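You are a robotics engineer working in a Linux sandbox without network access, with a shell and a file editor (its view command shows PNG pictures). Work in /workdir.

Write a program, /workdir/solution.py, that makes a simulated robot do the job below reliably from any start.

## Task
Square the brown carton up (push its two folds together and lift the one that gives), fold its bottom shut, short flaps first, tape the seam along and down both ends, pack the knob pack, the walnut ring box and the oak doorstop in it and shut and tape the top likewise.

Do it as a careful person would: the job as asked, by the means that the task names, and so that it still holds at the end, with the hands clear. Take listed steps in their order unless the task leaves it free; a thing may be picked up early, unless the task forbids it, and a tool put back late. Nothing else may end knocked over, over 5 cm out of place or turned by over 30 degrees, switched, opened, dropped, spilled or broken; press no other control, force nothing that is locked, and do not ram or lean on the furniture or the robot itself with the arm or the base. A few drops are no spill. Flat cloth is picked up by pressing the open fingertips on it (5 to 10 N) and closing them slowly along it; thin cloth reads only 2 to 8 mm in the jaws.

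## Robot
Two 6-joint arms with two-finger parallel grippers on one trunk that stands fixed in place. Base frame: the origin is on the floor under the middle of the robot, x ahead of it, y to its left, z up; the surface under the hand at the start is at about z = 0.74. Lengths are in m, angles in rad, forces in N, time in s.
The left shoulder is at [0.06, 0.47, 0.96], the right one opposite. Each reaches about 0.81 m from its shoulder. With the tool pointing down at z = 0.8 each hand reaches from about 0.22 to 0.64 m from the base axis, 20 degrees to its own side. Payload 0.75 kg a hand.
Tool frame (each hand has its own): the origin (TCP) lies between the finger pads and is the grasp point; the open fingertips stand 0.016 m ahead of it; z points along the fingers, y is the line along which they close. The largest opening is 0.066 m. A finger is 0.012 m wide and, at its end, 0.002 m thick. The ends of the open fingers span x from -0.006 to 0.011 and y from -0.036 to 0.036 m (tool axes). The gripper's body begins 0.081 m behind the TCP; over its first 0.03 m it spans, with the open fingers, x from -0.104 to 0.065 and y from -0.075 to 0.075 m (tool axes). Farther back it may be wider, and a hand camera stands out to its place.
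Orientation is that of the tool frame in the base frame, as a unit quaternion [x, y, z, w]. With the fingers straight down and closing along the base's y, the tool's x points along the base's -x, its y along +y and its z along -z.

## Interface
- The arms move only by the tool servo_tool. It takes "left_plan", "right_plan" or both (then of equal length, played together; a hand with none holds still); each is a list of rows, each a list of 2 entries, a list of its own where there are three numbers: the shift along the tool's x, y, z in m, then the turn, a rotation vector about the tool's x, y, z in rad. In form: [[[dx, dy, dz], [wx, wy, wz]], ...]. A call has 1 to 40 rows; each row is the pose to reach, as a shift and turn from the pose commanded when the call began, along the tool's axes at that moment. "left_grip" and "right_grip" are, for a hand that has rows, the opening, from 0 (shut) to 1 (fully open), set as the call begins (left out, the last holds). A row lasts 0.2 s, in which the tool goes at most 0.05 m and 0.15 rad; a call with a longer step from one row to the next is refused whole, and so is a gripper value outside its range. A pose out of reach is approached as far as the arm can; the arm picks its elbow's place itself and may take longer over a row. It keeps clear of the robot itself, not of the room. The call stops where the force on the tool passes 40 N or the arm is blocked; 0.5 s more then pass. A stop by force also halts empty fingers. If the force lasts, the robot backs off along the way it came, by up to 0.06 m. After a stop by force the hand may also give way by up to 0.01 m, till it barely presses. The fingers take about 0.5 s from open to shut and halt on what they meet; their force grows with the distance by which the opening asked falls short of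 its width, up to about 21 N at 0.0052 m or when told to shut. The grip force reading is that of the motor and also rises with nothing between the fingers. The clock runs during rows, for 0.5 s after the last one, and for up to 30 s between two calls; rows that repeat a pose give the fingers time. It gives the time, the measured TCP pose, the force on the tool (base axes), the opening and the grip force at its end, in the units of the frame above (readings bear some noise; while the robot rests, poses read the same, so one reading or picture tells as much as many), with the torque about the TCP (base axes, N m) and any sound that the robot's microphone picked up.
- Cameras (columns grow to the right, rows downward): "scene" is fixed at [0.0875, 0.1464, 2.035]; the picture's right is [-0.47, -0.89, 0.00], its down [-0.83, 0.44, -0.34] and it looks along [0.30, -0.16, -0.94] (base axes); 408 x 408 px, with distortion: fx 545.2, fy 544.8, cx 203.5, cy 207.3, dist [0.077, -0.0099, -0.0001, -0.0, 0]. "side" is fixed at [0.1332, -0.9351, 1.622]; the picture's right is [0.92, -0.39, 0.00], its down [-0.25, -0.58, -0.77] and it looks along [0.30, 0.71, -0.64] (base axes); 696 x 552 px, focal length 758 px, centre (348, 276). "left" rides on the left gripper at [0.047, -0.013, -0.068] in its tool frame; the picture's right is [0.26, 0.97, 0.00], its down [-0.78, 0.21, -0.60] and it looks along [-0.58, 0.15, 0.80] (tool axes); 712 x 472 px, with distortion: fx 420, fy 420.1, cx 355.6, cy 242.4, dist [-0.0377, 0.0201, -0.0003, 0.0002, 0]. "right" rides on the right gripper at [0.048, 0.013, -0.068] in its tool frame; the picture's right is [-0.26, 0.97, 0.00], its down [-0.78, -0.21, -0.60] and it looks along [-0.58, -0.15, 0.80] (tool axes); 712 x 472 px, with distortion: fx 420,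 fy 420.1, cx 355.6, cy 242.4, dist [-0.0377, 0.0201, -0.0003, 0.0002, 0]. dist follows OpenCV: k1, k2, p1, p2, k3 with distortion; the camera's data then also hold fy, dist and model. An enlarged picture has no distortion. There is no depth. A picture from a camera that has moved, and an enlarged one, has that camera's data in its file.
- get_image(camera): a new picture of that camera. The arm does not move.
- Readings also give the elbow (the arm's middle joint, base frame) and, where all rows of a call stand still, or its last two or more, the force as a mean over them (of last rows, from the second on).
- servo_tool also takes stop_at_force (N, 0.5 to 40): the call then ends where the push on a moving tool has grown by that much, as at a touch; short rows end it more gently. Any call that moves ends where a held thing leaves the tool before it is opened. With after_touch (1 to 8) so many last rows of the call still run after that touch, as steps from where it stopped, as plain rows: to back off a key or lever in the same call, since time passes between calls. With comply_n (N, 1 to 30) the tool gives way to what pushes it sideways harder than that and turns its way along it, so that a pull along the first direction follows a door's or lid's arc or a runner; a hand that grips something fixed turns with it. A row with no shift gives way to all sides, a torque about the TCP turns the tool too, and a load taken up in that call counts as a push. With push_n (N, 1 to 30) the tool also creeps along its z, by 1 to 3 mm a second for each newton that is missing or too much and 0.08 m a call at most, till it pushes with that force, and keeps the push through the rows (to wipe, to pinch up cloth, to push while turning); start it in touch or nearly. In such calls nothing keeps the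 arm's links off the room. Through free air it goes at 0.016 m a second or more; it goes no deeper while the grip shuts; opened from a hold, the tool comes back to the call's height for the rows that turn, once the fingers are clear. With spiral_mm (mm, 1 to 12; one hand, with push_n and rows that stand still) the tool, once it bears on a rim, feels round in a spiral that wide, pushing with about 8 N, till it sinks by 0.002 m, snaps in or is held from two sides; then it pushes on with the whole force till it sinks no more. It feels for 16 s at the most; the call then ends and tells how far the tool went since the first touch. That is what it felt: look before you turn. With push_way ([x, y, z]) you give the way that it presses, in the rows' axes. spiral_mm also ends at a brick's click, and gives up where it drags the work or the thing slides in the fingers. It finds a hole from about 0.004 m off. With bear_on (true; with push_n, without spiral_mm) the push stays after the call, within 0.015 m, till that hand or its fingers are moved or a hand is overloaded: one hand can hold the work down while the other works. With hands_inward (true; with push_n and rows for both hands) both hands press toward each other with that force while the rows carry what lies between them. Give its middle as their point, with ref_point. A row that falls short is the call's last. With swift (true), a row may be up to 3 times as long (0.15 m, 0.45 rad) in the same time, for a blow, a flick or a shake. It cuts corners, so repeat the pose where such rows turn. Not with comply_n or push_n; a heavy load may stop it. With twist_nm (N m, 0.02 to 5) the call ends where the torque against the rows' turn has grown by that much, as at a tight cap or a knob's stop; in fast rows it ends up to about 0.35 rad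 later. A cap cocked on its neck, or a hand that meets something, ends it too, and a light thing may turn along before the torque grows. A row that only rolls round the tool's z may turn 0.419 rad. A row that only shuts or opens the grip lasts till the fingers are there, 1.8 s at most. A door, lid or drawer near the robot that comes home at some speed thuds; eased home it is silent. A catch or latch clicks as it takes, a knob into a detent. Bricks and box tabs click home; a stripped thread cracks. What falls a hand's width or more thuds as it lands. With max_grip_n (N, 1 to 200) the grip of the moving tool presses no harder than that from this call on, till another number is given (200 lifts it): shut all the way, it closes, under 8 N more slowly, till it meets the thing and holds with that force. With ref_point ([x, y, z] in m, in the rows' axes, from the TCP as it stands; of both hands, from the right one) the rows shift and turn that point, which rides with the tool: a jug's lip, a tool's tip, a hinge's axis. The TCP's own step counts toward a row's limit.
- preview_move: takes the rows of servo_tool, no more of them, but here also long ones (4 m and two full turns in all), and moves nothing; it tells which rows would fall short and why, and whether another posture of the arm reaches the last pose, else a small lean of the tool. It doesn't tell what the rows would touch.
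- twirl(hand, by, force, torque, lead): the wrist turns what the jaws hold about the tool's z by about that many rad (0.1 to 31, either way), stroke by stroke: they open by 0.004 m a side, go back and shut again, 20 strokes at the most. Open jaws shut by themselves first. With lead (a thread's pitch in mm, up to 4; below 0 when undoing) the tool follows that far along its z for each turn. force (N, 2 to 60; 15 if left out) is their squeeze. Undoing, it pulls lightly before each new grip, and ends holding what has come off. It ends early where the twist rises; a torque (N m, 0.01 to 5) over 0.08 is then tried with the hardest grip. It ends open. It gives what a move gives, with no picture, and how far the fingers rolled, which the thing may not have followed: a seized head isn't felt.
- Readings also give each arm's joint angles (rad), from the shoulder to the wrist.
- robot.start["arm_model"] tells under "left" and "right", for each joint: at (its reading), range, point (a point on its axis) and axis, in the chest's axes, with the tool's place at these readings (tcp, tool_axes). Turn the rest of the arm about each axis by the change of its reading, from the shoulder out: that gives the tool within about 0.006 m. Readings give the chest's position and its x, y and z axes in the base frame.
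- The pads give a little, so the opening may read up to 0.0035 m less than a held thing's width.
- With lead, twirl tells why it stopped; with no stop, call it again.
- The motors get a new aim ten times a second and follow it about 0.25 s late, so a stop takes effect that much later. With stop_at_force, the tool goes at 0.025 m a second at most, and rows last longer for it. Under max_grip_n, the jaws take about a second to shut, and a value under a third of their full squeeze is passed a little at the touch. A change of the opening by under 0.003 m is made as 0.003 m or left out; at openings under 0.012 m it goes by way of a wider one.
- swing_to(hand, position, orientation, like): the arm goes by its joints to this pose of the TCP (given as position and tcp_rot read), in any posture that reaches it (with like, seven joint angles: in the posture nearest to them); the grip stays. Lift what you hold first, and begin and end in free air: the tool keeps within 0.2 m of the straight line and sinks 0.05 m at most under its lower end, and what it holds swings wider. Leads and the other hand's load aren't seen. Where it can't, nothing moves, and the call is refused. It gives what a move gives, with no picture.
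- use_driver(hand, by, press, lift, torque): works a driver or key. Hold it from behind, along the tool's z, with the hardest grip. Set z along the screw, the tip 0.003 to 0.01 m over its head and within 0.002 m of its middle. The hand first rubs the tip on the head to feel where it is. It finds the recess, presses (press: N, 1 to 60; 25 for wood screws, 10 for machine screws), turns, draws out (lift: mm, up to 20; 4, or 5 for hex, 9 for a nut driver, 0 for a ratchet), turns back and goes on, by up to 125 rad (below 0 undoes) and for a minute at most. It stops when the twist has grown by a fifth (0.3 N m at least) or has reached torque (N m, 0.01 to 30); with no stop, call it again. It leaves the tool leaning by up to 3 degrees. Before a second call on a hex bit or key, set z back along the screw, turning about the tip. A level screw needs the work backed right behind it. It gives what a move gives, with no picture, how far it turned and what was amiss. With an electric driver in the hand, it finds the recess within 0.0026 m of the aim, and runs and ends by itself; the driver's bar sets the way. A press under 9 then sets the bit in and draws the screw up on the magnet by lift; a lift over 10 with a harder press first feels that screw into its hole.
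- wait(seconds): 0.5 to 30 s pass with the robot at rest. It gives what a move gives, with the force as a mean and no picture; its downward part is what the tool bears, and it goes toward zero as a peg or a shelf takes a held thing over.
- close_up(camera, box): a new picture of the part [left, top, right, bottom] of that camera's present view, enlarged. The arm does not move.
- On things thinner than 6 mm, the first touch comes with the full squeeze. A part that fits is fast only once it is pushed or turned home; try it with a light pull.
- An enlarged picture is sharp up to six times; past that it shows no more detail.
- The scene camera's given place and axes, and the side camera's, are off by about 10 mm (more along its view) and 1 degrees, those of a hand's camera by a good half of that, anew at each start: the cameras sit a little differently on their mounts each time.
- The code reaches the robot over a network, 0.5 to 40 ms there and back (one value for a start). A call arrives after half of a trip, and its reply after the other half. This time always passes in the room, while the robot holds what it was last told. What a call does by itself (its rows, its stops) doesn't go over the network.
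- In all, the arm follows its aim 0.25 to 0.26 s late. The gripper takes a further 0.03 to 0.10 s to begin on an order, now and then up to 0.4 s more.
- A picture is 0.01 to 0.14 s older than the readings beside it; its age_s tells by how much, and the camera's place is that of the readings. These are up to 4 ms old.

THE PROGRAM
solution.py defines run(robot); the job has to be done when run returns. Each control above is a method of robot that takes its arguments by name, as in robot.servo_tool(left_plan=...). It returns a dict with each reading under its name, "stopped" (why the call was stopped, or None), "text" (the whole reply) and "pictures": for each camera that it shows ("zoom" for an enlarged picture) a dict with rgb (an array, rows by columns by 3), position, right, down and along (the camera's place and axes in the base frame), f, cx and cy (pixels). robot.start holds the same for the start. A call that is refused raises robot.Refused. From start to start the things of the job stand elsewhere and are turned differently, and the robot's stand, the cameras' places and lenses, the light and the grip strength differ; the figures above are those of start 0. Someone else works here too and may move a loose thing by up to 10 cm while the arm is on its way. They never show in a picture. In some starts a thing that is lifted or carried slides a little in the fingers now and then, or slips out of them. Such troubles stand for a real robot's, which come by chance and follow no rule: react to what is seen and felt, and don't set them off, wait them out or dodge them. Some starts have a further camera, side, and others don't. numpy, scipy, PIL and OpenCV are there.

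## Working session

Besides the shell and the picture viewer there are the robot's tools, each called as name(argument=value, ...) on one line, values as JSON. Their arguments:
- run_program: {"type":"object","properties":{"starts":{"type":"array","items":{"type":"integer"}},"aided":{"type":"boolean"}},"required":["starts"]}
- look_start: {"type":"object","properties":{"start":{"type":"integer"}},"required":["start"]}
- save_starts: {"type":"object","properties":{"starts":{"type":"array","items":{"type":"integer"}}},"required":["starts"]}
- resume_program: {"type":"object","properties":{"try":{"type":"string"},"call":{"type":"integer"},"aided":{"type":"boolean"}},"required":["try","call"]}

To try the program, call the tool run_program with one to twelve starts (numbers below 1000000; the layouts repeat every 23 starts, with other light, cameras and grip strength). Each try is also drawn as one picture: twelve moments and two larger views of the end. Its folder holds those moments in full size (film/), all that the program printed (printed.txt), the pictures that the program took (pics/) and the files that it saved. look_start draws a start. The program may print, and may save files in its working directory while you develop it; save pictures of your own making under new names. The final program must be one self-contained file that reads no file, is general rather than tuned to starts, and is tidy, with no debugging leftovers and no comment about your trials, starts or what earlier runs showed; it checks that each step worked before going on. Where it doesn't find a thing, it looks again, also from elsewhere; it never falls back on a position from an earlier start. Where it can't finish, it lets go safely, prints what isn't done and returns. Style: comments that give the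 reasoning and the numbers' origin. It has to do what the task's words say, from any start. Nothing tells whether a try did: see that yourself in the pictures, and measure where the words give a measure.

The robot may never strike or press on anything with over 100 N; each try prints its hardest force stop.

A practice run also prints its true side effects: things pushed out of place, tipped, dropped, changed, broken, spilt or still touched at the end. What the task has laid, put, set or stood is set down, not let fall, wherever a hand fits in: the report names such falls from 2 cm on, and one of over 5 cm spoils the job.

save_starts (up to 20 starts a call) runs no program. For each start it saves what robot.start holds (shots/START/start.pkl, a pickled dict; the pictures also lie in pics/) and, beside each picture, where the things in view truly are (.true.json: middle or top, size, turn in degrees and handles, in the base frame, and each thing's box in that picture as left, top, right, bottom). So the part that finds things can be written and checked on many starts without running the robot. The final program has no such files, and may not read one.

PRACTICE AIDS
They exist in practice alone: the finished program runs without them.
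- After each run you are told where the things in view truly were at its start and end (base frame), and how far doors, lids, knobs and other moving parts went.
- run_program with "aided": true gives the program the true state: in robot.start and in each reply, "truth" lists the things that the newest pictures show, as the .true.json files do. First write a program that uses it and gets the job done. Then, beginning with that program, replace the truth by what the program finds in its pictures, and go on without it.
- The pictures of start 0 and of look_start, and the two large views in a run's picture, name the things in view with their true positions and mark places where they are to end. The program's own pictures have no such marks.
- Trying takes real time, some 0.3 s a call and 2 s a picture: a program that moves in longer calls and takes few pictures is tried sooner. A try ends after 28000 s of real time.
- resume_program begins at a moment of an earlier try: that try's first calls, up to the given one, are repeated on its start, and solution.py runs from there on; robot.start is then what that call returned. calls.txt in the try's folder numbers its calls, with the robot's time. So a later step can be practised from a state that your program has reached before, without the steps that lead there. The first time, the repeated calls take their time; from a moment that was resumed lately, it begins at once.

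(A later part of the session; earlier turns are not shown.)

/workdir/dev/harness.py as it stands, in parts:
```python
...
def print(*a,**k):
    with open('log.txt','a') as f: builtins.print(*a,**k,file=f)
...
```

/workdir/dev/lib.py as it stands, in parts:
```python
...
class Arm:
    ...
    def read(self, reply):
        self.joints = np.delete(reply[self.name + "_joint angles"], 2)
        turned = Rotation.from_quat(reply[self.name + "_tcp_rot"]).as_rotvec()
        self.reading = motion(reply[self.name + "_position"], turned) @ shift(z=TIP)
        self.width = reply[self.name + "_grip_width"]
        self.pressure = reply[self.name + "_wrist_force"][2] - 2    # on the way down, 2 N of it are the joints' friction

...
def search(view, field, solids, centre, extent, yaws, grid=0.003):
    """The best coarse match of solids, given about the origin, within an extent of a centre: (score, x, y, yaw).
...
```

```bash
cd /workdir; cat > dev/sq.py <<'E'
import sys,re,glob
for d in sorted(sum([glob.glob(f'runs/{r}_start*') for r in sys.argv[1:]],[])):
    L=open(d+'/trace.txt').read().split('\n')
    for i,l in enumerate(L):
        if 'fold<square' in l and 'fold<square' not in L[i-1]:
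            def get(j,arm):
                while True:
                    m=re.search(' '+arm+r' \[(-?\d+) (-?\d+) (-?\d+)\] c\[(-?\d+) (-?\d+) (-?\d+)\] F\[(-?\d+) (-?\d+) (-?\d+)\]',L[j])
                    if m: return list(map(int,m.groups()))
                    j-=1
            k=i-1
            while 'press<' in L[k]: k-=1
            s=''
            for arm in 'lr':
                f=get(k,arm); p0=get(k+1,arm); p=get(i-1,arm); a=get(i,arm); b=get(i+1,arm)
                s+=f" {arm} free z{f[2]} c{f[5]:3d} F{f[8]:2d}| z{p0[2]} c{p0[5]:3d} F{p0[8]:2d}| c{p[5]:3d} F{p[8]:2d}| dy{a[1]-p[1]:4d} dz{a[2]-p[2]:2d} F{a[7]:3d},{a[8]:2d}| dy{b[1]-p[1]:4d} dz{b[2]-p[2]:2d} F{b[7]:3d} ||"
            print(d[5:].replace('_start','/').ljust(6),s)
E
python3 dev/sq.py 093 094 095
```

```text
093/10  l free z748 c 10 F 3| z743 c  3 F 8| c  3 F 8| dy  -7 dz-1 F 21, 6| dy  -7 dz-1 F 28 || r free z750 c  3 F 2| z745 c  1 F 9| c  3 F 8| dy   8 dz 0 F-12, 7| dy   8 dz 0 F-20 ||
093/11  l free z746 c  9 F 2| z742 c  2 F 8| c  6 F 7| dy -10 dz 1 F 16, 3| dy -10 dz 2 F 22 || r free z750 c  4 F 1| z746 c  0 F11| c  2 F 7| dy   7 dz 0 F-11, 2| dy   7 dz 0 F-20 ||
093/12  l free z747 c  8 F 2| z743 c  1 F 8| c  1 F 8| dy  -5 dz 0 F 17, 5| dy  -5 dz 0 F 24 || r free z750 c  4 F 3| z743 c  3 F 5| c  3 F 5| dy   9 dz 0 F-13, 6| dy   9 dz 1 F-18 ||
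093/14  l free z746 c 10 F 2| z743 c  2 F11| c  5 F 8| dy -10 dz 0 F 16, 3| dy -10 dz 0 F 25 || r free z748 c  4 F 1| z745 c  0 F 8| c  2 F 7| dy   6 dz 0 F-11, 5| dy   6 dz 0 F-20 ||
093/15  l free z746 c 10 F 2| z742 c  3 F 7| c  7 F 7| dy -11 dz 1 F 16, 2| dy -11 dz 2 F 21 || r free z749 c  3 F 2| z747 c -1 F18| c  3 F 5| dy   7 dz 0 F-12, 4| dy   8 dz 0 F-18 ||
093/16  l free z746 c 10 F 1| z737 c  7 F 1| c  8 F 4| dy -31 dz12 F  6, 2| dy -46 dz16 F  4 || r free z750 c  2 F 1| z745 c  1 F 1| c  1 F 2| dy  26 dz 1 F  0, 2| dy  38 dz 2 F  0 ||
093/16  l free z747 c 25 F-2| z747 c 13 F 1| c  8 F 2| dy -25 dz 8 F  7, 2| dy -42 dz15 F  6 || r free z748 c  3 F 2| z743 c  1 F 1| c  2 F 3| dy  23 dz 1 F  0, 2| dy  35 dz 2 F -1 ||
093/16  l free z747 c 11 F 3| z735 c 11 F 1| c  9 F 5| dy -33 dz11 F  7, 1| dy -47 dz14 F  2 || r free z749 c  3 F 2| z743 c  2 F 2| c  2 F 1| dy  26 dz 1 F  0, 1| dy  38 dz 3 F  0 ||
093/17  l free z746 c 10 F 2| z742 c  2 F 8| c  4 F 7| dy  -9 dz-1 F 18, 2| dy  -9 dz 0 F 20 || r free z748 c  4 F 2| z746 c -1 F15| c  3 F 5| dy   5 dz 0 F-11, 1| dy   6 dz 0 F-19 ||
093/19  l free z747 c 12 F 2| z742 c  5 F 5| c  5 F 5| dy  -9 dz 1 F 16, 2| dy  -9 dz 1 F 22 || r free z748 c  4 F 3| z747 c -1 F17| c  3 F 6| dy   7 dz 0 F-11, 5| dy   8 dz 0 F-18 ||
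093/4   l free z747 c 10 F 2| z742 c  4 F 8| c  5 F 7| dy  -8 dz 2 F 16, 1| dy  -8 dz 2 F 16 || r free z748 c  3 F 2| z745 c  0 F15| c  2 F 8| dy   7 dz 1 F-12, 1| dy   7 dz 1 F-12 ||
093/4   l free z744 c 17 F 1| z744 c 24 F 1| c 17 F 1| dy   1 dz 0 F 21, 1| dy   1 dz 0 F 21 || r free z746 c  6 F 1| z747 c  9 F 1| c  6 F 1| dy   1 dz 1 F-20, 1| dy   1 dz 1 F-20 ||
093/4   l free z744 c 24 F 1| z742 c 26 F 2| c 24 F 1| dy   0 dz-2 F 26, 2| dy   0 dz-2 F 26 || r free z747 c  9 F 1| z779 c 12 F 0| c  9 F 1| dy   4 dz32 F-20, 0| dy   4 dz32 F-20 ||
093/4   l free z742 c 26 F 2| z742 c 20 F 3| c 26 F 2| dy  -1 dz 0 F 19, 3| dy  -1 dz 0 F 19 || r free z779 c 12 F 0| z839 c  5 F 7| c 12 F 0| dy  36 dz60 F-12, 7| dy  36 dz60 F-12 ||
093/4   l free z742 c 20 F 3| z746 c 16 F 1| c 20 F 3| dy  -6 dz 4 F  8, 1| dy  -6 dz 4 F  8 || r free z839 c  5 F 7| z853 c  4 F 8| c  5 F 7| dy  15 dz14 F-10, 8| dy  15 dz14 F-10 ||
093/4   l free z746 c 16 F 1| z747 c 13 F 0| c 16 F 1| dy  -5 dz 1 F  2, 0| dy  -5 dz 1 F  2 || r free z853 c  4 F 8| z866 c  5 F 3| c  4 F 8| dy 109 dz13 F -3, 3| dy 109 dz13 F -3 ||
093/8   l free z746 c  9 F 2| z742 c  2 F 7| c  2 F 7| dy  -4 dz 0 F 20, 9| dy  -4 dz 0 F 24 || r free z750 c  4 F 2| z745 c  2 F 5| c  2 F 5| dy   9 dz-1 F-12, 6| dy   9 dz 0 F-19 ||
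093/9   l free z747 c 13 F 2| z743 c  4 F 7| c  6 F 6| dy -10 dz 1 F 18, 2| dy -10 dz 0 F 26 || r free z749 c  3 F 2| z748 c -2 F15| c  3 F 5| dy   5 dz 0 F-12, 1| dy   5 dz 0 F-19 ||
094/14  l free z745 c 12 F 2| z742 c  4 F 6| c  4 F 6| dy  -8 dz 2 F 17, 4| dy  -8 dz 1 F 20 || r free z748 c  4 F 2| z745 c  0 F15| c  4 F 6| dy   7 dz 0 F-10, 1| dy   7 dz 1 F-17 ||
094/16  l free z747 c  9 F 1| z743 c  1 F 7| c  1 F 7| dy  -5 dz-1 F 20, 6| dy  -5 dz 0 F 22 || r free z750 c  1 F 1| z744 c  0 F 1| c  0 F 6| dy  10 dz 0 F-12, 3| dy  10 dz 0 F-19 ||
094/20  l free z748 c 11 F 2| z742 c  4 F 6| c  4 F 6| dy -11 dz 0 F 16, 3| dy -12 dz 1 F 22 || r free z749 c  4 F 2| z746 c  1 F 7| c  1 F 7| dy   3 dz 0 F-12, 5| dy   3 dz 0 F-19 ||
094/21  l free z745 c 13 F 1| z743 c  4 F 7| c  5 F 7| dy -12 dz 1 F 16, 4| dy -12 dz 2 F 20 || r free z749 c  2 F 2| z747 c -2 F16| c  3 F 7| dy   4 dz 1 F-13, 3| dy   4 dz 1 F-19 ||
094/22  l free z745 c  8 F 2| z742 c  1 F 9| c  5 F 7| dy -20 dz 8 F -2, 3| dy -20 dz 8 F -2 || r free z749 c  4 F 2| z746 c  0 F11| c  3 F 6| dy  10 dz 1 F  0,-1| dy  10 dz 1 F  0 ||
094/22  l free z745 c -1 F 1| z743 c -9 F10| c -4 F 7| dy  -8 dz 1 F 14, 2| dy  -8 dz 2 F 20 || r free z747 c  0 F 1| z746 c -6 F14| c -2 F 8| dy   8 dz 0 F-11, 3| dy   8 dz 0 F-19 ||
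094/23  l free z746 c 10 F 2| z743 c  2 F10| c  4 F 7| dy -12 dz 1 F 14, 4| dy -12 dz 1 F 20 || r free z749 c  4 F 3| z746 c  0 F12| c  1 F 6| dy   6 dz 0 F-12, 5| dy   6 dz 0 F-20 ||
094/24  l free z747 c  7 F 3| z743 c  1 F 9| c  5 F 6| dy  -8 dz 1 F 15, 2| dy  -8 dz 1 F 15 || r free z748 c  6 F 3| z742 c  4 F 6| c  4 F 5| dy  11 dz 1 F-13, 2| dy  11 dz 1 F-13 ||
094/24  l free z745 c 14 F 2| z744 c 20 F 2| c 14 F 2| dy   0 dz-1 F 22, 2| dy   0 dz-1 F 22 || r free z743 c 11 F 2| z743 c 19 F 1| c 11 F 2| dy   0 dz 0 F-19, 1| dy   0 dz 0 F-19 ||
094/24  l free z744 c 20 F 2| z744 c 21 F 0| c 20 F 2| dy   0 dz 0 F 23, 0| dy   0 dz 0 F 23 || r free z743 c 19 F 1| z776 c 22 F 0| c 19 F 1| dy   4 dz33 F-22, 0| dy   4 dz33 F-22 ||
094/24  l free z744 c 21 F 0| z744 c 16 F 1| c 21 F 0| dy   0 dz 0 F 14, 1| dy   0 dz 0 F 14 || r free z776 c 22 F 0| z839 c  9 F 6| c 22 F 0| dy  38 dz63 F-12, 6| dy  38 dz63 F-12 ||
094/24  l free z744 c 16 F 1| z749 c 11 F 0| c 16 F 1| dy  -6 dz 5 F  9, 0| dy  -6 dz 5 F  9 || r free z839 c  9 F 6| z852 c  7 F 7| c  9 F 6| dy  13 dz13 F -9, 7| dy  13 dz13 F -9 ||
094/24  l free z749 c 11 F 0| z749 c 10 F 0| c 11 F 0| dy  -3 dz 0 F  2, 0| dy  -3 dz 0 F  2 || r free z852 c  7 F 7| z865 c  7 F 4| c  7 F 7| dy 109 dz13 F -4, 4| dy 109 dz13 F -4 ||
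094/25  l free z747 c  7 F 1| z743 c  1 F 9| c  4 F 6| dy  -7 dz 0 F 17, 4| dy  -7 dz-1 F 21 || r free z748 c  5 F 2| z745 c  1 F11| c  3 F 6| dy   8 dz 1 F-13, 3| dy   8 dz 1 F-22 ||
094/26  l free z746 c  8 F 0| z742 c  2 F 9| c  5 F 8| dy -11 dz 2 F 13, 2| dy -11 dz 1 F 20 || r free z749 c  5 F 3| z746 c  0 F12| c  3 F 8| dy   5 dz 1 F-12, 4| dy   6 dz 1 F-20 ||
094/27  l free z748 c  8 F 2| z742 c  2 F 8| c  4 F 5| dy  -7 dz 0 F 16, 3| dy  -7 dz 0 F 16 || r free z749 c  3 F 2| z745 c  0 F10| c  2 F 7| dy   7 dz 1 F-11, 4| dy   7 dz 1 F-11 ||
094/27  l free z743 c 16 F 3| z743 c 22 F 3| c 16 F 3| dy   0 dz 0 F 25, 3| dy   0 dz 0 F 25 || r free z746 c  5 F 4| z746 c 10 F 2| c  5 F 4| dy   1 dz 0 F-20, 2| dy   1 dz 0 F-20 ||
094/27  l free z743 c 22 F 3| z742 c 25 F 3| c 22 F 3| dy   0 dz-1 F 24, 3| dy   0 dz-1 F 24 || r free z746 c 10 F 2| z778 c 13 F 0| c 10 F 2| dy   4 dz32 F-19, 0| dy   4 dz32 F-19 ||
094/27  l free z742 c 25 F 3| z742 c 19 F 5| c 25 F 3| dy  -1 dz 0 F 13, 5| dy  -1 dz 0 F 13 || r free z778 c 13 F 0| z839 c  6 F 5| c 13 F 0| dy  35 dz61 F-12, 5| dy  35 dz61 F-12 ||
094/27  l free z742 c 19 F 5| z746 c 14 F 1| c 19 F 5| dy  -3 dz 4 F  9, 1| dy  -3 dz 4 F  9 || r free z839 c  6 F 5| z851 c  5 F 6| c  6 F 5| dy  15 dz12 F -9, 6| dy  15 dz12 F -9 ||
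094/27  l free z746 c 14 F 1| z746 c 13 F 0| c 14 F 1| dy  -5 dz 0 F  2, 0| dy  -5 dz 0 F  2 || r free z851 c  5 F 6| z867 c  5 F 3| c  5 F 6| dy 110 dz16 F -3, 3| dy 110 dz16 F -3 ||
094/28  l free z745 c 32 F 1| z744 c 24 F15| c 28 F 8| dy  -8 dz-1 F 14, 4| dy  -8 dz-1 F 23 || r free z749 c  5 F 2| z743 c  4 F 8| c  4 F 7| dy   9 dz 1 F-12, 3| dy   8 dz 1 F-22 ||
094/7   l free z746 c 10 F 2| z743 c  2 F 9| c  7 F 6| dy -10 dz 1 F 15, 2| dy -10 dz 2 F 24 || r free z748 c  4 F 3| z747 c -2 F14| c  2 F 8| dy   6 dz 0 F-11, 5| dy   6 dz 0 F-18 ||
095/14  l free z744 c 10 F 2| z742 c  1 F11| c  3 F 8| dy  -8 dz 1 F 19, 5| dy  -8 dz 0 F 24 || r free z748 c  4 F 2| z745 c  1 F11| c  3 F 8| dy   8 dz 0 F-12, 0| dy   8 dz 1 F-18 ||
095/20  l free z747 c 11 F 1| z742 c  4 F 6| c  4 F 6| dy -11 dz 1 F 17, 4| dy -10 dz 1 F 21 || r free z748 c  4 F 2| z746 c -1 F15| c  2 F 8| dy   5 dz 0 F-12, 5| dy   6 dz 1 F-19 ||
095/21  l free z746 c 10 F 1| z743 c  0 F10| c  6 F 6| dy -17 dz 8 F  6, 1| dy -45 dz15 F  2 || r free z750 c  2 F 3| z746 c -1 F10| c  2 F 7| dy  14 dz 1 F -1, 0| dy  34 dz 3 F  0 ||
095/21  l free z748 c 10 F 2| z742 c  3 F 8| c  7 F 6| dy -31 dz 9 F  7, 1| dy -46 dz11 F  4 || r free z748 c  5 F 3| z746 c -1 F13| c  3 F 8| dy  24 dz 2 F -1, 0| dy  37 dz 3 F -1 ||
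095/21  l free z745 c 13 F 1| z742 c  3 F10| c  7 F 6| dy -15 dz 6 F 11, 5| dy -42 dz11 F  2 || r free z750 c  2 F 2| z746 c -1 F 9| c  1 F 7| dy   7 dz 1 F-10, 5| dy  37 dz 3 F  0 ||
095/23  l free z747 c  9 F 1| z743 c  2 F 7| c  6 F 6| dy -10 dz 2 F 15, 4| dy -10 dz 1 F 23 || r free z749 c  4 F 3| z746 c  0 F12| c  4 F 8| dy   6 dz 0 F-11, 4| dy   7 dz 1 F-19 ||
095/24  l free z745 c  7 F 2| z744 c -1 F13| c  3 F 7| dy  -9 dz 0 F 14, 1| dy  -9 dz 0 F 22 || r free z748 c  5 F 2| z742 c  4 F 4| c  4 F 5| dy   7 dz 2 F-11, 2| dy   8 dz 1 F-21 ||
095/25  l free z749 c  7 F 2| z742 c  4 F 7| c  6 F 8| dy -11 dz 1 F 18, 6| dy -11 dz 2 F 22 || r free z749 c  5 F 3| z745 c  2 F 8| c  2 F 7| dy   7 dz 0 F-14, 6| dy   7 dz 0 F-21 ||
095/28  l free z745 c 19 F 2| z743 c 12 F 9| c 16 F 6| dy  -7 dz 0 F 12, 5| dy  -7 dz 0 F 20 || r free z749 c  6 F 3| z743 c  3 F 6| c  4 F 6| dy  11 dz 1 F-12, 4| dy  12 dz 1 F-19 ||
095/29  l free z747 c 10 F 2| z742 c  4 F 7| c  5 F 7| dy -10 dz 1 F 16, 3| dy -10 dz 0 F 26 || r free z748 c  4 F 3| z745 c  1 F11| c  3 F 6| dy   5 dz 0 F-12, 1| dy   5 dz 0 F-21 ||
095/30  l free z745 c 11 F 1| z742 c  2 F 8| c  4 F 8| dy -10 dz 1 F 15, 6| dy -10 dz 1 F 22 || r free z749 c  3 F 2| z748 c -3 F19| c  3 F 7| dy   6 dz 1 F-12, 2| dy   6 dz 1 F-20 ||
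095/31  l free z745 c 12 F 1| z743 c  3 F 9| c  4 F 6| dy -10 dz 1 F 17, 3| dy -10 dz 1 F 22 || r free z749 c  3 F 3| z745 c  0 F 8| c  1 F 7| dy   6 dz 0 F-11, 3| dy   6 dz 0 F-19 ||
095/32  l free z747 c 12 F 2| z742 c  4 F 6| c  4 F 6| dy  -7 dz 1 F 19, 4| dy  -7 dz 1 F 19 || r free z749 c  3 F 2| z747 c -1 F12| c  2 F 8| dy   8 dz-1 F-11, 2| dy   8 dz-1 F-11 ||
095/32  l free z743 c 18 F 4| z743 c 25 F 3| c 18 F 4| dy  -1 dz 0 F 28, 3| dy  -1 dz 0 F 28 || r free z746 c  6 F 2| z747 c  9 F 0| c  6 F 2| dy  -1 dz 1 F-20, 0| dy  -1 dz 1 F-20 ||
095/32  l free z743 c 25 F 3| z743 c 27 F 3| c 25 F 3| dy  -1 dz 0 F 21, 3| dy  -1 dz 0 F 21 || r free z747 c  9 F 0| z780 c 10 F 0| c  9 F 0| dy   6 dz33 F-19, 0| dy   6 dz33 F-19 ||
095/32  l free z743 c 27 F 3| z742 c 21 F 4| c 27 F 3| dy   1 dz-1 F 14, 4| dy   1 dz-1 F 14 || r free z780 c 10 F 0| z840 c  6 F 7| c 10 F 0| dy  36 dz60 F-12, 7| dy  36 dz60 F-12 ||
095/32  l free z742 c 21 F 4| z746 c 16 F 5| c 21 F 4| dy  -4 dz 4 F  8, 5| dy -11 dz 4 F  0 || r free z840 c  6 F 7| z852 c  6 F 6| c  6 F 7| dy  15 dz12 F -9, 6| dy 122 dz27 F -4 ||
095/7   l free z747 c 10 F 1| z742 c  4 F 7| c  4 F 7| dy  -7 dz 1 F 16, 4| dy  -8 dz 1 F 21 || r free z749 c  3 F 2| z747 c -3 F17| c  2 F 7| dy   9 dz 0 F-11, 4| dy   9 dz 0 F-19 ||
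```

```bash
cd /workdir; cat src/i_flaps.py src/j_tape.py
```

```text
# ------------------------------------------------------------------------------------------- flaps

TAPE_YAW = -36      # with the seam at this slant, the right arm gets the tape gun round both ends


def on_flap(angle, radius, gap):
    """A point outside a flap that is folded by an angle: how far inward of its crease, and how far above."""
    return radius * sin(angle) - gap * cos(angle), radius * cos(angle) + gap * sin(angle)


class Folder(Turner):
    """Folds the upper flaps.

    The fingertips hardly slide on card, so they follow the flaps' arcs. At first they also draw toward the
    creases, which holds the carton down; else it would slide aside and let one flap fold before the other.
    """

    def fold_along(self, angles, hands, force):
        """Folds in small stages with the force that the creases take, so that the light carton is not pushed aside."""
        for before, angle in itertools.pairwise(angles):
            ahead = {arm: (hands(angle + 1)[arm] - pose)[:3, 3] for arm, pose in hands(angle).items()}
            self.settle(together([hands(a) for a in np.linspace(before, angle, 4)]), within=0.004, step=0.008,
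                        push={arm: force * way / norm(way) for arm, way in ahead.items()})
            self.debug(angle)
            if any((arm.goal - arm.pose)[:3, 3] @ way / norm(way) > 0.008 for arm, way in ahead.items()):
                raise Failed("the flaps jam")

    def fold_short_flaps(self):
        """Creases both short flaps far inward and holds them there, so that they stay about level by themselves.

        A flap springs back by a little less than half, and the long flaps pass over the short ones from 82 degrees on.
        """
        def tips(inward, up, lean=25):
            return {arm: self.carton.facing(-90) @ turn_z(90) @ shift(0, arm.side * (HALF_LENGTH - inward), self.rim + up)
                    @ arm.leaning(lean, 0) @ shift(x=-0.0035) for arm in self.arms}

        def hands(angle):
            inward, up = on_flap(angle, np.interp(angle, (0, 50), (0.056, 0.042)), 0.004)
            return tips(inward, up - BOARD, np.interp(angle, (100, 140), (25, 10)))

        def plan():
            self.turn_by_flap(on_table(*WORK, -90), slack=2.0)
            return together([tips(-0.05, 0.10), tips(-0.02, 0.053), hands(90), hands(155)])

        self.close_in(self.carton, plan, grip=0.0)
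        self.settle(tips(-0.02, 0.053), within=0.003)
        self.fold_along((0, 15, 35, 60, 85, 110, 135), hands, 3.5)
        self.move(together([hands(145), hands(155)]), step=0.008, push={arm: arm.force for arm in self.arms})
        self.debug(155)
        self.robot.wait(seconds=20)
        self.move(together([tips(0.03, -0.03, 15), tips(0.036, 0.05), tips(0, 0.10)]), step=0.012)
        before = self.carton.pose
        self.expect(before, self.rim, short=85)
        self.find_standing()
        self.debug("creased")
        if distance(before, self.carton.pose)[0] > 0.02:
            raise Failed("the carton slid aside as the short flaps were folded")

    def on_long_flap(self, arm, inward, up, lean=None):
        """A hand with its fingertips on its long flap; the shut right one faces the gap of the open left one.

        The right arm comes square to the seam, so it has to lean less, and the other way up, to stay within its wrist's range.
        """
        attitude = arm.leaning(lean or 45, 90) if arm is self.left else arm.leaning(28, -90)
        return (self.carton.facing(TAPE_YAW) @ shift(-0.01, arm.side * (HALF_WIDTH - inward), self.rim + up)
                @ attitude @ shift(x=-0.0035))

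    def fold_long_flaps(self):
        """Folds both long flaps; then the left hand reaches over the seam and holds both, which frees the right."""
        left, right, hand = self.left, self.right, self.on_long_flap

        def hands(angle, gap=0.005):
            return {arm: hand(arm, *on_flap(angle, np.interp(angle, (0, 45), (0.056, 0.046)), gap)) for arm in self.arms}

        def plan():
            (self.turn_by_walls if self.flaps[2] else self.turn_by_flap)(on_table(*WORK - 0.008, TAPE_YAW))
            return together([{arm: hand(arm, -0.06, 0.10) for arm in self.arms}, hands(0), hands(90)])

        self.close_in(self.carton, plan, grip={left: 1.0, right: 0.0})
        angles = (28, 45) if self.flaps[2] else (0, 12, 28, 45)
        self.settle(hands(angles[0], gap=0.027), within=0.003)
        self.fold_along(angles, hands, 5.5)
        self.flaps = self.flaps[:2] + (65, 65)      # from now on they are shut, or sprung back to about 50 degrees
        self.fold_along((45, 62, 78), hands, 5.5)
        self.move(hands(90), step=0.008, push={arm: (0, 0, -7) for arm in self.arms})
        self.carton.state[4:] = 90
        self.glance(self.carton)
        self.debug("shut")
        self.settle({left: [hand(left, 0.05, 0.021, 55), hand(left, 0.082, 0.021, 58)]}, 0.006, LEVEL, step=0.008)
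        self.press({left: hand(left, 0.082, 0.006, 58)}, 20, step=0.008)
        left.busy = True
        self.move({right: hand(right, 0.0, 0.10)})
        self.park(right)
        self.debug("held")
        if abs(left.pose[2, 3] - TABLE - self.rim - 0.006) > 0.007 or not self.glance(self.carton, glimpse=True):
            raise Failed("the long flaps do not lie flat")


# ------------------------------------------------------------------------------------------ taping

# The gun at work, in the carton's frame: nose down, with the tape trailing toward +x.
NOSE_DOWN = turn_y(90) @ turn_x(90)
# The handle is taken just behind the roll. The gun swivels in the pads there, and slides on by some millimetres.
GUN_PIVOT = shift(-0.046, -0.017, 0.028)
GUN_HANG = shift(-0.053, -0.018, 0.032) @ turn_y(-40) @ turn_z(180) @ DOWN @ shift(z=TIP)
# Seen edge on, the gun also shows its roller and the tape that runs to it.
GUN_IN_HAND = GUN_SHAPE + [np.vstack([cylinder(141, -50, 12.5, (5, 53)), block((79,), (43,), (5, 53))])]
READY = (140, 40, -55)      # off the far end; see gun_hand


class Taper(Folder):
    """Tapes the seam with the gun in the right hand."""

    taped = False       # the gun has been all along the seam
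    gun_away = False    # it has been taken up, and has not yet been seen back in its place
    gun_home = None
    misses = 0          # how often the tape has not taken everywhere

    def gun_ways(self, gun, hang=38):
        """The hand's ways while the gun's nose stays on the table: as the gun swivels up in the fingers until it hangs
        at an angle, and as the hand then stands it steeply on its nose and lifts it.

        The wrist's roll has a gap of 12 degrees just about here; if need be the gun is taken and left that much askew.
        """
        def arc(stages, askew):
            return [gun @ shift(0.2 * (1 - cos(slope)), 0, 0.2 * sin(slope)) @ GUN_PIVOT @ turn_y(tilt)
                    @ turn_z(180 - askew) @ DOWN @ shift(z=0.008) for slope, tilt in stages]

        arm = self.right
        askew = next((askew for askew in (0, 3, -3, 6, -6, 9, -9, 12, -12) if arm.posture_for(
            arc([(0, 0), (45, 10)], askew - 2.5) + arc([(45, 10), (0, 0)], askew + 2.5)) is not None), 0)
        swivel, steepen = (arc(np.linspace(*ends, 9), askew) for ends in itertools.pairwise([(0, 0), (hang, 0), (hang + 22, 22)]))
        # Where the gun lies far out, the arm has to draw it in on its nose meanwhile.
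        back = next(back for back in np.arange(0, 0.5, 0.01) if norm(arm.wrist(shift(-back) @ steepen[-1])) < arm.REACH - 0.015)
        steepen = [shift(-share * back) @ pose for share, pose in zip(np.linspace(0, 1, len(steepen)), steepen)]
        return swivel, steepen + [shift(back / 2 - 0.06, 0, 0.08) @ steepen[-1]]

    def check_gun(self):
        if not 0.017 < self.right.width < 0.028:     # the handle is 24 mm thick
            raise Failed("the tape gun is not in the hand")

    def take_gun(self):
        """Takes the gun so that it sits at about 38 degrees to the hand, at which the arm gets it round both ends.

        In a light grip it swivels under its own weight. Then it is gripped hard and stood steeply on its nose
        before it is lifted, so that it swivels no farther.
        """
        arm = self.right
        self.close_in(self.gun, lambda: {arm: [shift(0.03, 0, 0.16) @ self.gun_ways(self.gun.pose)[0][0]]},
                      by_hand=True, grip=0.75)
        swivel, steepen = self.gun_ways(self.gun.pose)
        hand = swivel[0]
        self.approach({arm: [shift(z=0.1) @ hand, *swivel]})
        self.settle({arm: shift(z=0.05) @ hand})
        self.settle({arm: hand}, step=0.012)
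        self.stay([arm], grip=0.0, hold=8, max_grip_n=10)
        self.check_gun()
        if self.gun_home is None or not (self.gun_away or self.gun_is_home()):      # somebody else may have moved it
            self.gun_home = self.gun.pose
        self.held, self.gun.seen, self.gun_away = GUN_HANG, False, True
        arm.load, arm.put_back = [place(inv(self.held), solid) for solid in GUN_IN_HAND], self.put_gun_back
        self.settle({arm: swivel}, step=0.02, within=0.005, hold=3)
        self.stay([arm], grip=0.0, hold=4, max_grip_n=200)
        self.move({arm: steepen}, step=0.02)

    def see_gun(self):
        """Sees how the gun sits in the hand, and returns whether that could be made out."""
        arm = self.right
        self.check_gun()
        views = [self.hand_view(arm), self.zoom(place(arm.pose @ inv(self.held), (0.03, 0, 0.029)), 0.4)]
        self.held, support = self.seat(arm, self.held, GUN_IN_HAND, reddish, views, swivels=range(-16, 33, 8))
        return support > 0.55

    def put_gun_back(self):
        """Goes the way of taking it backward, as the gun would jam in the fingers if it were pushed down on its nose."""
        arm, home = self.right, self.gun_home @ shift(-0.007)       # by this much it has slid on
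        swivel, steepen = self.gun_ways(home)
        self.swing_gun(self.postures_for({arm: [steepen[-1], *swivel[::-1]]})[arm])
        self.see_gun()
        swivel, steepen = self.gun_ways(home, hang=np.degrees(np.arccos(-self.held[2, 2])))
        self.learn([arm])
        self.settle({arm: [shift(z=0.012) @ pose for pose in steepen[::-1]]}, 0.004, LEVEL, step=0.02)
        self.settle({arm: swivel[::-1]}, step=0.015, within=0.004)
        self.grip([arm], 0.05)
        arm.load, self.gun.seen = [], True
        self.gun.state[:] = *self.gun_home[:2, 3], yaw_of(self.gun_home)
        self.rise([arm], 0.16)
        self.debug("gun back")
        self.park(arm)

    def tidy_gun(self):
        """Leaves the gun where it was taken from, also if it has slipped out of the hand on the way."""
        if not self.right.load:
            self.find(self.gun)
            if not self.gun_is_home():
                self.take_gun()
        if self.right.load:
            self.put_gun_back()
        self.find(self.gun)
        if not self.gun_is_home():
            raise Failed("the tape gun does not lie where it was")
        self.gun_away = False

    def gun_is_home(self):
        return np.all(np.less(distance(self.gun.pose, self.gun_home), (0.025, 0.25)))

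    def gun_hand(self, x, z, lean):
        """The hand for the roller's middle at x and z (mm, from the middle of the rim) and the gun's lean toward -x.

        The gun leans less where the arm would not reach.
        """
        roller = self.carton.facing(TAPE_YAW) @ shift(x / 1000, 0, self.rim + z / 1000)
        hands = [roller @ turn_y(-share * lean) @ NOSE_DOWN @ shift(*-ROLLER) @ self.held for share in np.linspace(1, 0.75, 16)]
        return next((hand for hand in hands if norm(self.right.wrist(hand)) < self.right.REACH), hands[-1])

    def swing_gun(self, end):
        """Swings to a posture with the gun's nose kept down. On the direct way it would come up, and the gun would swivel."""
        arm, start = self.right, self.right.posture
        for share in (0.25, 0.5, 0.75):
            direct = start + share * (end - start)
            hand = arm.actual(direct)
            roll_axis = (hand @ inv(self.held))[:3, 2]
            steep = turn_z(np.degrees(np.arctan2(roll_axis[1], roll_axis[0]))) @ turn_y(72) @ self.held
            postures = arm.solutions(shift(*arm.wrist(hand) - arm.wrist(steep)) @ steep)
            change = min((wrap(joints - direct, 2 * np.pi) for joints in postures), key=norm)
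            self.swing({arm: np.clip(direct + change, *arm.limits.T)}, hold=0)
        self.swing({arm: end}, hold=2)

    def bring_gun(self):
        """Brings the gun to the far end and sees how it sits in the hand."""
        arm, stops = self.right, [(150, 70, 0), (125, -30, -62), (0, 15, 0), (-122, -18, 62)]
        self.swing_gun(self.postures_for({arm: [self.gun_hand(*stop) for stop in stops]})[arm])
        self.move({arm: self.gun_hand(*READY)}, hold=2)
        if not self.see_gun():
            raise Failed("it cannot be seen how the tape gun sits in the hand")

    def lay_tape(self):
        """Rolls the tape up the far end, along the seam and down the near end, in one strip.

        The roller touches the ends at x = 111 and the top at z = 16, and the tape takes from about 4 N on. Along the
        seam the arm gives way by 4.5 mm a newton and the gun twists in the grip, so the roller is sent well into the card.
        """
        left, arm, frame = self.left, self.right, self.carton.facing(TAPE_YAW)[:3, :3].T
        roller, harder = place(inv(self.held), ROLLER), 6 * min(self.misses, 2)

        def roll(*stops, along="xyz", settle=False):
            stops = np.vstack([np.linspace(a, b, 5)[1:] for a, b in itertools.pairwise([last[:], *stops])])
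            last[:] = stops[-1]
            path, axes = {arm: [self.gun_hand(*stop) for stop in stops]}, frame[["xyz".index(a) for a in along]]
            if settle:
                self.settle(path, 0.003, axes, roller, step=0.01, turn=0.06)
            else:
                self.move(path, step=0.008, turn=0.06)
                self.learn([arm], axes, roller)
            self.debug("roll", last)
            self.check_gun()

        def hold_down(inward, along):
            """The left hand steps to another place, so far inward of its crease, and presses the carton down there."""
            spot = shift(*along * frame[0]) @ self.on_long_flap(left, inward, 0.006, 50)
            self.settle({left: shift(z=0.025) @ left.goal}, 0.008, np.eye(3)[2:], step=0.01)
            self.move({left: shift(z=0.025) @ spot}, step=0.01)
            self.press({left: spot}, 20, step=0.008)

        last = list(READY)
        roll((135, 5, -62), settle=True)
        roll((125, -30, -62), settle=True)
        roll((80 - harder, -30, -62), (80 - harder, -18, -62), (90, -10, -62), along="y")
        # The roller would catch under the rim, so it is lifted round this corner; the tape bridges such a short way.
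        roll((112, 24, -50), settle=True)
        self.glance(self.carton, glimpse=True)      # it may have given way, and then the roller would miss the rim
        roll((85, 26, -35), settle=True)
        roll((85, -5, -30), (50, -5, -15), along="xy")
        hold_down(0.02, 0)      # the tape now holds the flaps, and the left hand makes way
        roll((-20, -5, 0), along="xy")
        roll((-78, -5, 25), along="xy")
        hold_down(0.055, 0.015)     # pressed beside the seam, the carton would tip and turn away from the roller
        # The more the gun leans, the less it twists. Lower down the hand would meet the robot's stand for that.
        lean = 76 if self.rim == RIM_BOTTOM_UP else 66
        roll((-92, -5, 33), (-122, -3, 48), along="y")
        roll((-122, -12, lean), settle=True)
        roll((-68 + harder, -12, lean), (-68 + harder, -38, lean), along="y")
        # The roll would meet the rim before the blade meets the card, but the tape parts as the gun is drawn away.
        roll((-135, -36, lean - 9), (-160, -20, 45), along="y")
        roll((-160, 70, 20), (-60, 110, 0), along="y")

    def end_views(self):
        """Each hand looks at the end of the carton that is on its side, the right one from as far round as it reaches."""
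        ends = {self.left: turn_z(180) @ shift(0.1), self.right: shift(0.1) @ turn_z(-30)}
        self.approach({arm: [self.carton.facing(TAPE_YAW) @ end @ shift(0.06, 0, self.rim + 0.04) @ turn_y(35)
                             @ turn_z(180) @ DOWN] for arm, end in ends.items()}, grip=1.0, hold=2)
        views = [self.hand_view(arm) for arm in self.arms]
        self.park()
        return views

    def check_tape(self):
        """Looks at the seam from above and at each end from a hand. Taped card is redder than the card beside it."""
        def redder(view, points):
            """By how much, on the paler of the two sides of the seam."""
            def tone(*offsets):
                pixels = view.project(place(pose, np.array(points)[:, None] + np.outer(offsets, (0, 1, 0))))
                return np.median(sample(view.red, pixels), axis=1)

            return np.min([tone(*side * np.r_[0.008, 0.012, 0.016]) - tone(*side * np.r_[0.034, 0.04, 0.046])
                           for side in (1, -1)], axis=0)

        self.find_standing()
        pose, above = self.carton.facing(TAPE_YAW), self.close_view(self.carton, self.carton.state)
        near, far = self.end_views()
        # The tape measures 0.1 to 0.25 and bare card under 0.02; where the tape glares, another view shows it.
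        seam = [(x, 0, self.rim + 0.002) for x in np.linspace(-0.084, 0.084, 15)]
        along = np.mean(np.max([redder(view, seam) for view in (above, near, far)], axis=0) > 0.04)
        # Down the ends only what runs on from the rim counts, as the other side's tape comes up to meet it.
        ends = [redder(view, [(x, 0, self.rim - depth) for depth in np.arange(0.0125, 0.07, 0.005)]) > 0.07
                for view, x in ((near, -0.0985), (far, 0.0985))]
        down = [0.01 + 0.005 * np.cumprod(taped).sum() for taped in ends]
        self.debug("tape", along, down, (above, near, far))
        if along < 0.9 or min(down) < 0.033:
            self.misses += 1
            raise Failed("the tape does not run all along the seam and down both ends")

    def shut(self):
        """Shuts and tapes the upper side. After trouble it goes on from where it had got to."""
        if not self.flaps[2]:
            self.fold_short_flaps()
        if not self.taped:
            if self.gun_away:
                self.find(self.gun)
            self.fold_long_flaps()
            self.take_gun()
            self.bring_gun()
            self.lay_tape()
            self.taped, self.left.busy = True, False
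            self.rise([self.left], 0.08)
            self.park(self.left)
        self.tidy_gun()
        self.taped = False
        self.check_tape()
        self.flaps = (90,) * 4
```

```bash
cd /workdir; awk '$1>=250 && $1<=345' runs/095_start23/log.txt | cut -c1-170; awk '$1>=296 && $1<=338' runs/095_start23/trace.txt | cut -c1-200; ls runs/095_start23 | grep -E "shot|_3[0-9][0-9]_"
```

```text
252 see carton [374 -26] [-90   0   2   3   0   0] 0.95 1.00 | ([0.308, -0.028], -90.0)
253 see carton [374 -26] [-90   0   2   3   0   0] 0.92 1.00 | ([0.308, -0.028], -90.0)
255 see carton [374 -26] [-90   0  -1   3   0   0] 0.93 1.00 | ([0.308, -0.028], -90.0)
258 15 : 310 -26 854 -89 90 W 88.5 lb12 rb14 | l 0 -1 3 w0 | r -2 1 3 w0
262 35 : 308 -29 855 -88 90 W 87.4 lb31 rb36 | l 3 1 1 w0 | r -3 1 0 w0
267 60 : 308 -31 854 -88 90 W 87.5 lb57 rb60 | l 2 3 2 w0 | r -3 -1 -1 w0
269 85 : 309 -31 854 -88 90 W 87.9 lb80 rb84 | l 1 1 -1 w0 | r -3 0 1 w0
271 110 : 306 -30 854 -90 90 W 89.2 lb115 rb107 | l 1 -2 2 w0 | r 3 -1 1 w0
274 135 : 306 -30 854 -90 90 W 89.6 lb141 rb131 | l -3 -2 0 w0 | r 3 1 2 w0
275 155 : 306 -30 854 -90 90 W 89.6 lb148 rb143 | l -2 7 -4 w0 | r 4 -4 0 w0
279 see carton [371 -28] [-89   1  71  70   0   1] 0.96 1.00 | ([0.305, -0.028], -89.0)
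279 creased : 305 -28 854 -89 90 W None  | l 0 2 4 w0 | r 1 -1 3 w0
280 see carton [371 -28] [-89   1  71  70   0   1] 0.97 1.00 | ([0.305, -0.028], -89.0)
281 see knob p [493 211] [-1] 1.00 1.00 | ([0.495, 0.21], 179.0)
282 see oak do [ 593 -351] [-60] 0.97 1.00 | ([0.592, -0.351], -61.0)
283 see walnut [594 179] [-37] 0.99 1.00 | ([0.596, 0.178], -127.0)
285 see carton [371 -28] [-89   1  62  60   0   1] 0.98 0.87 | ([0.305, -0.028], -89.0)
296 see carton [362 -40] [-36   3  73  72  -1   2] 0.95 1.00 | ([0.321, -0.091], -36.0)
298 see carton [362 -40] [-36   3  58  63  -1   2] 0.96 1.00 | ([0.321, -0.091], -36.0)
304 12 : 322 -92 854 -36 90 W 87.0 bb12 fb14 lb89 rb89 | l -2 0 -1 w66 | r 1 -2 0 w0
309 28 : 320 -95 854 -37 86 W 89.1 bb24 fb38 lb89 rb89 | l 2 1 0 w66 | r 1 1 4 w0
314 45 : 303 -115 854 -37 90 W 87.8 bb19 fb61 lb89 rb89 ft5 | l 8 2 0 w66 | r -2 -1 2 w0
319 62 : 286 -137 854 -38 90 W 87.0 bb11 fb37 lb89 rb89 | l 3 2 0 w66 | r -3 1 1 w0
324 78 : 286 -137 854 -38 90 W 87.0 bb11 fb37 lb89 rb89 | l 1 0 1 w66 | r -2 1 1 w0
326 see carton [363 -49] [-40   1  83  84  90  90] 0.51 0.50 | ([0.286, -0.137], -38.0)
326 shut : 286 -137 854 -38 90 W 87.0 bb11 fb37 lb89 rb89 | l -2 -1 -5 w66 | r -2 1 0 w0
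337 held : 263 -164 854 -36 90 W 87.0 bb8 fb37 lb89 rb89 | l 17 -6 42 w66 | r -2 -2 5 w0
337 FAIL shut>fold_long_flaps : the long flaps do not lie flat
341 see carton [352 -52] [-35   2  80  83  64  66] 0.21 1.00 | ([0.262, -0.164], -36.0)
343 see carton [ 304 -114] [-35   3  74  73  64  58] 0.90 1.00 | ([0.262, -0.164], -36.0)
344 see knob p [493 211] [-1] 1.00 1.00 | ([0.495, 0.21], 179.0)
345 see oak do [ 593 -351] [-60] 0.99 1.00 | ([0.592, -0.351], -61.0)
296 close zoom<close_view
297 servo swing<approach l [431 72 989] c[-1 -1 11] F[-2 1 0] w66 r [280 -142 995] c[2 7 9] F[-1 -3 -1] w0
298 close zoom<close_view
299 servo settle<fold_long_flaps l [409 44 952] c[1 -1 14] F[3 -3 1] w66 r [301 -108 959] c[2 6 9] F[-2 -4 -1] w0
300 servo settle<fold_long_flaps l [408 45 953] c[3 -1 15] F[-4 3 -2] w66
301 servo settle<fold_long_flaps l [408 44 959] c[5 -1 12] F[-6 5 -1] w66
302 servo settle<fold_long_flaps l [410 43 956] c[5 0 10] F[-6 4 0] w66
303 servo settle<fold_along l [393 16 953] c[-16 -13 8] F[2 3 2] w66 r [316 -80 954] c[7 7 11] F[-5 -8 0] w0
304 servo settle<fold_along r [320 -79 956] c[8 5 11] F[-6 -8 0] w0
305 servo settle<fold_along l [396 13 944] c[-24 -18 7] F[5 5 4] w66 r [328 -70 948] c[7 5 10] F[-5 -8 3] w0
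306 servo settle<fold_along l [389 9 936] c[-28 -20 17] F[11 1 2] w66
307 servo settle<fold_along l [387 8 937] c[-31 -21 25] F[10 2 -1] w66
308 servo settle<fold_along l [381 7 940] c[-28 -22 30] F[4 6 -4] w66 r [327 -71 945] c[8 6 17] F[-6 -7 -1] w0
309 servo settle<fold_along l [381 5 946] c[-26 -20 25] F[3 7 -3] w66 r [326 -72 946] c[9 7 20] F[-6 -8 -2] w0
310 servo settle<fold_along l [378 -4 944] c[-28 -19 15] F[8 2 2] w66 r [331 -62 943] c[10 5 13] F[-6 -8 1] w0 [carton [314 -101 854] -36 t86]
311 servo settle<fold_along l [374 -5 938] c[-23 -15 14] F[8 2 3] w66 [carton [307 -108 854] -36 t90]
312 servo settle<fold_along l [373 -6 938] c[-19 -12 11] F[9 0 5] w66 r [334 -59 945] c[8 1 7] F[-4 -4 2] w0
313 servo settle<fold_along l [372 -6 938] c[-14 -8 9] F[5 2 3] w66 r [336 -59 942] c[6 -2 5] F[0 1 5] w0
314 servo settle<fold_along l [369 -4 935] c[-6 -7 9] F[-3 6 0] w66 r [336 -62 938] c[4 -3 6] F[1 3 3] w0
315 servo settle<fold_along l [375 -6 926] c[-13 -9 6] F[2 2 3] w66 r [338 -59 926] c[7 1 5] F[-4 -5 2] w0
316 servo settle<fold_along l [375 -6 925] c[-16 -12 6] F[4 2 2] w66 r [339 -58 926] c[6 3 9] F[-4 -7 2] w0
317 servo settle<fold_along l [356 -18 924] c[0 -2 7] F[0 1 1] w66 r [341 -56 928] c[4 4 10] F[-2 -4 0] w0 [carton [286 -137 854] -38 t90]
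318 servo settle<fold_along l [368 -11 922] c[3 -2 11] F[-6 6 0] w66
319 servo settle<fold_along l [370 -12 925] c[5 0 11] F[-7 6 0] w66
320 servo settle<fold_along l [374 -13 916] c[3 0 7] F[0 0 2] w66 r [344 -52 915] c[3 4 10] F[-3 -4 -1] w0
321 servo settle<fold_along l [373 -11 909] c[0 -2 11] F[3 -2 1] w66
322 servo settle<fold_along l [371 -13 909] c[-1 -3 16] F[2 -1 1] w66 r [344 -52 916] c[3 6 12] F[-3 -3 0] w0
323 servo settle<fold_along l [369 -13 909] c[-1 -4 21] F[-1 0 -1] w66
324 servo settle<fold_along l [368 -14 913] c[1 -4 21] F[-2 2 -2] w66
325 servo fold_long_flaps<shut l [369 -15 909] c[4 0 12] F[2 -2 2] w66 r [346 -49 909] c[1 2 5] F[0 -1 2] w0
326 close zoom<close_view
327 servo settle<fold_long_flaps l [353 -43 936] c[0 -4 14] F[-4 4 0] w66 [carton [276 -151 854] -36 t90]
328 servo settle<fold_long_flaps l [354 -43 931] c[-8 -7 19] F[6 -2 1] w66
329 servo settle<fold_long_flaps l [353 -42 926] c[-13 -10 24] F[7 1 -1] w66
330 servo settle<fold_long_flaps l [352 -42 926] c[-18 -12 24] F[9 -2 0] w66
331 servo press<fold_long_flaps l [342 -35 883] c[-12 -10 9] F[3 4 1] w66
332 servo press<fold_long_flaps l [341 -34 878] c[-13 -11 9] F[3 2 1] w66
333 servo press<fold_long_flaps l [340 -35 873] c[-11 -10 9] F[2 2 2] w66 [carton [272 -161 862] -35 t94]
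334 servo press<fold_long_flaps l [339 -35 869] c[-10 -9 9] F[2 2 2] w66
335 servo press<fold_long_flaps l [339 -35 864] c[-10 -9 8] F[2 1 2] w66
336 servo fold_long_flaps<shut r [322 -85 1000] c[0 5 22] F[1 0 -3] w0 [carton [263 -164 854] -36 t90]
337 servo swing<park r [283 -669 1067] c[-3 -1 5] F[4 -2 3] w0
338 close zoom<shot
see_326_0.jpg
see_341_0.jpg
see_343_0.jpg
see_344_0.jpg
see_345_0.jpg
see_346_0.jpg
see_349_0.jpg
see_359_0.jpg
see_361_0.jpg
see_378_0.jpg
see_394_0.jpg
see_396_0.jpg
see_397_0.jpg
see_398_0.jpg
see_399_0.jpg
shot_338_0.jpg
shot_391_0.jpg
shot_435_0.jpg
```

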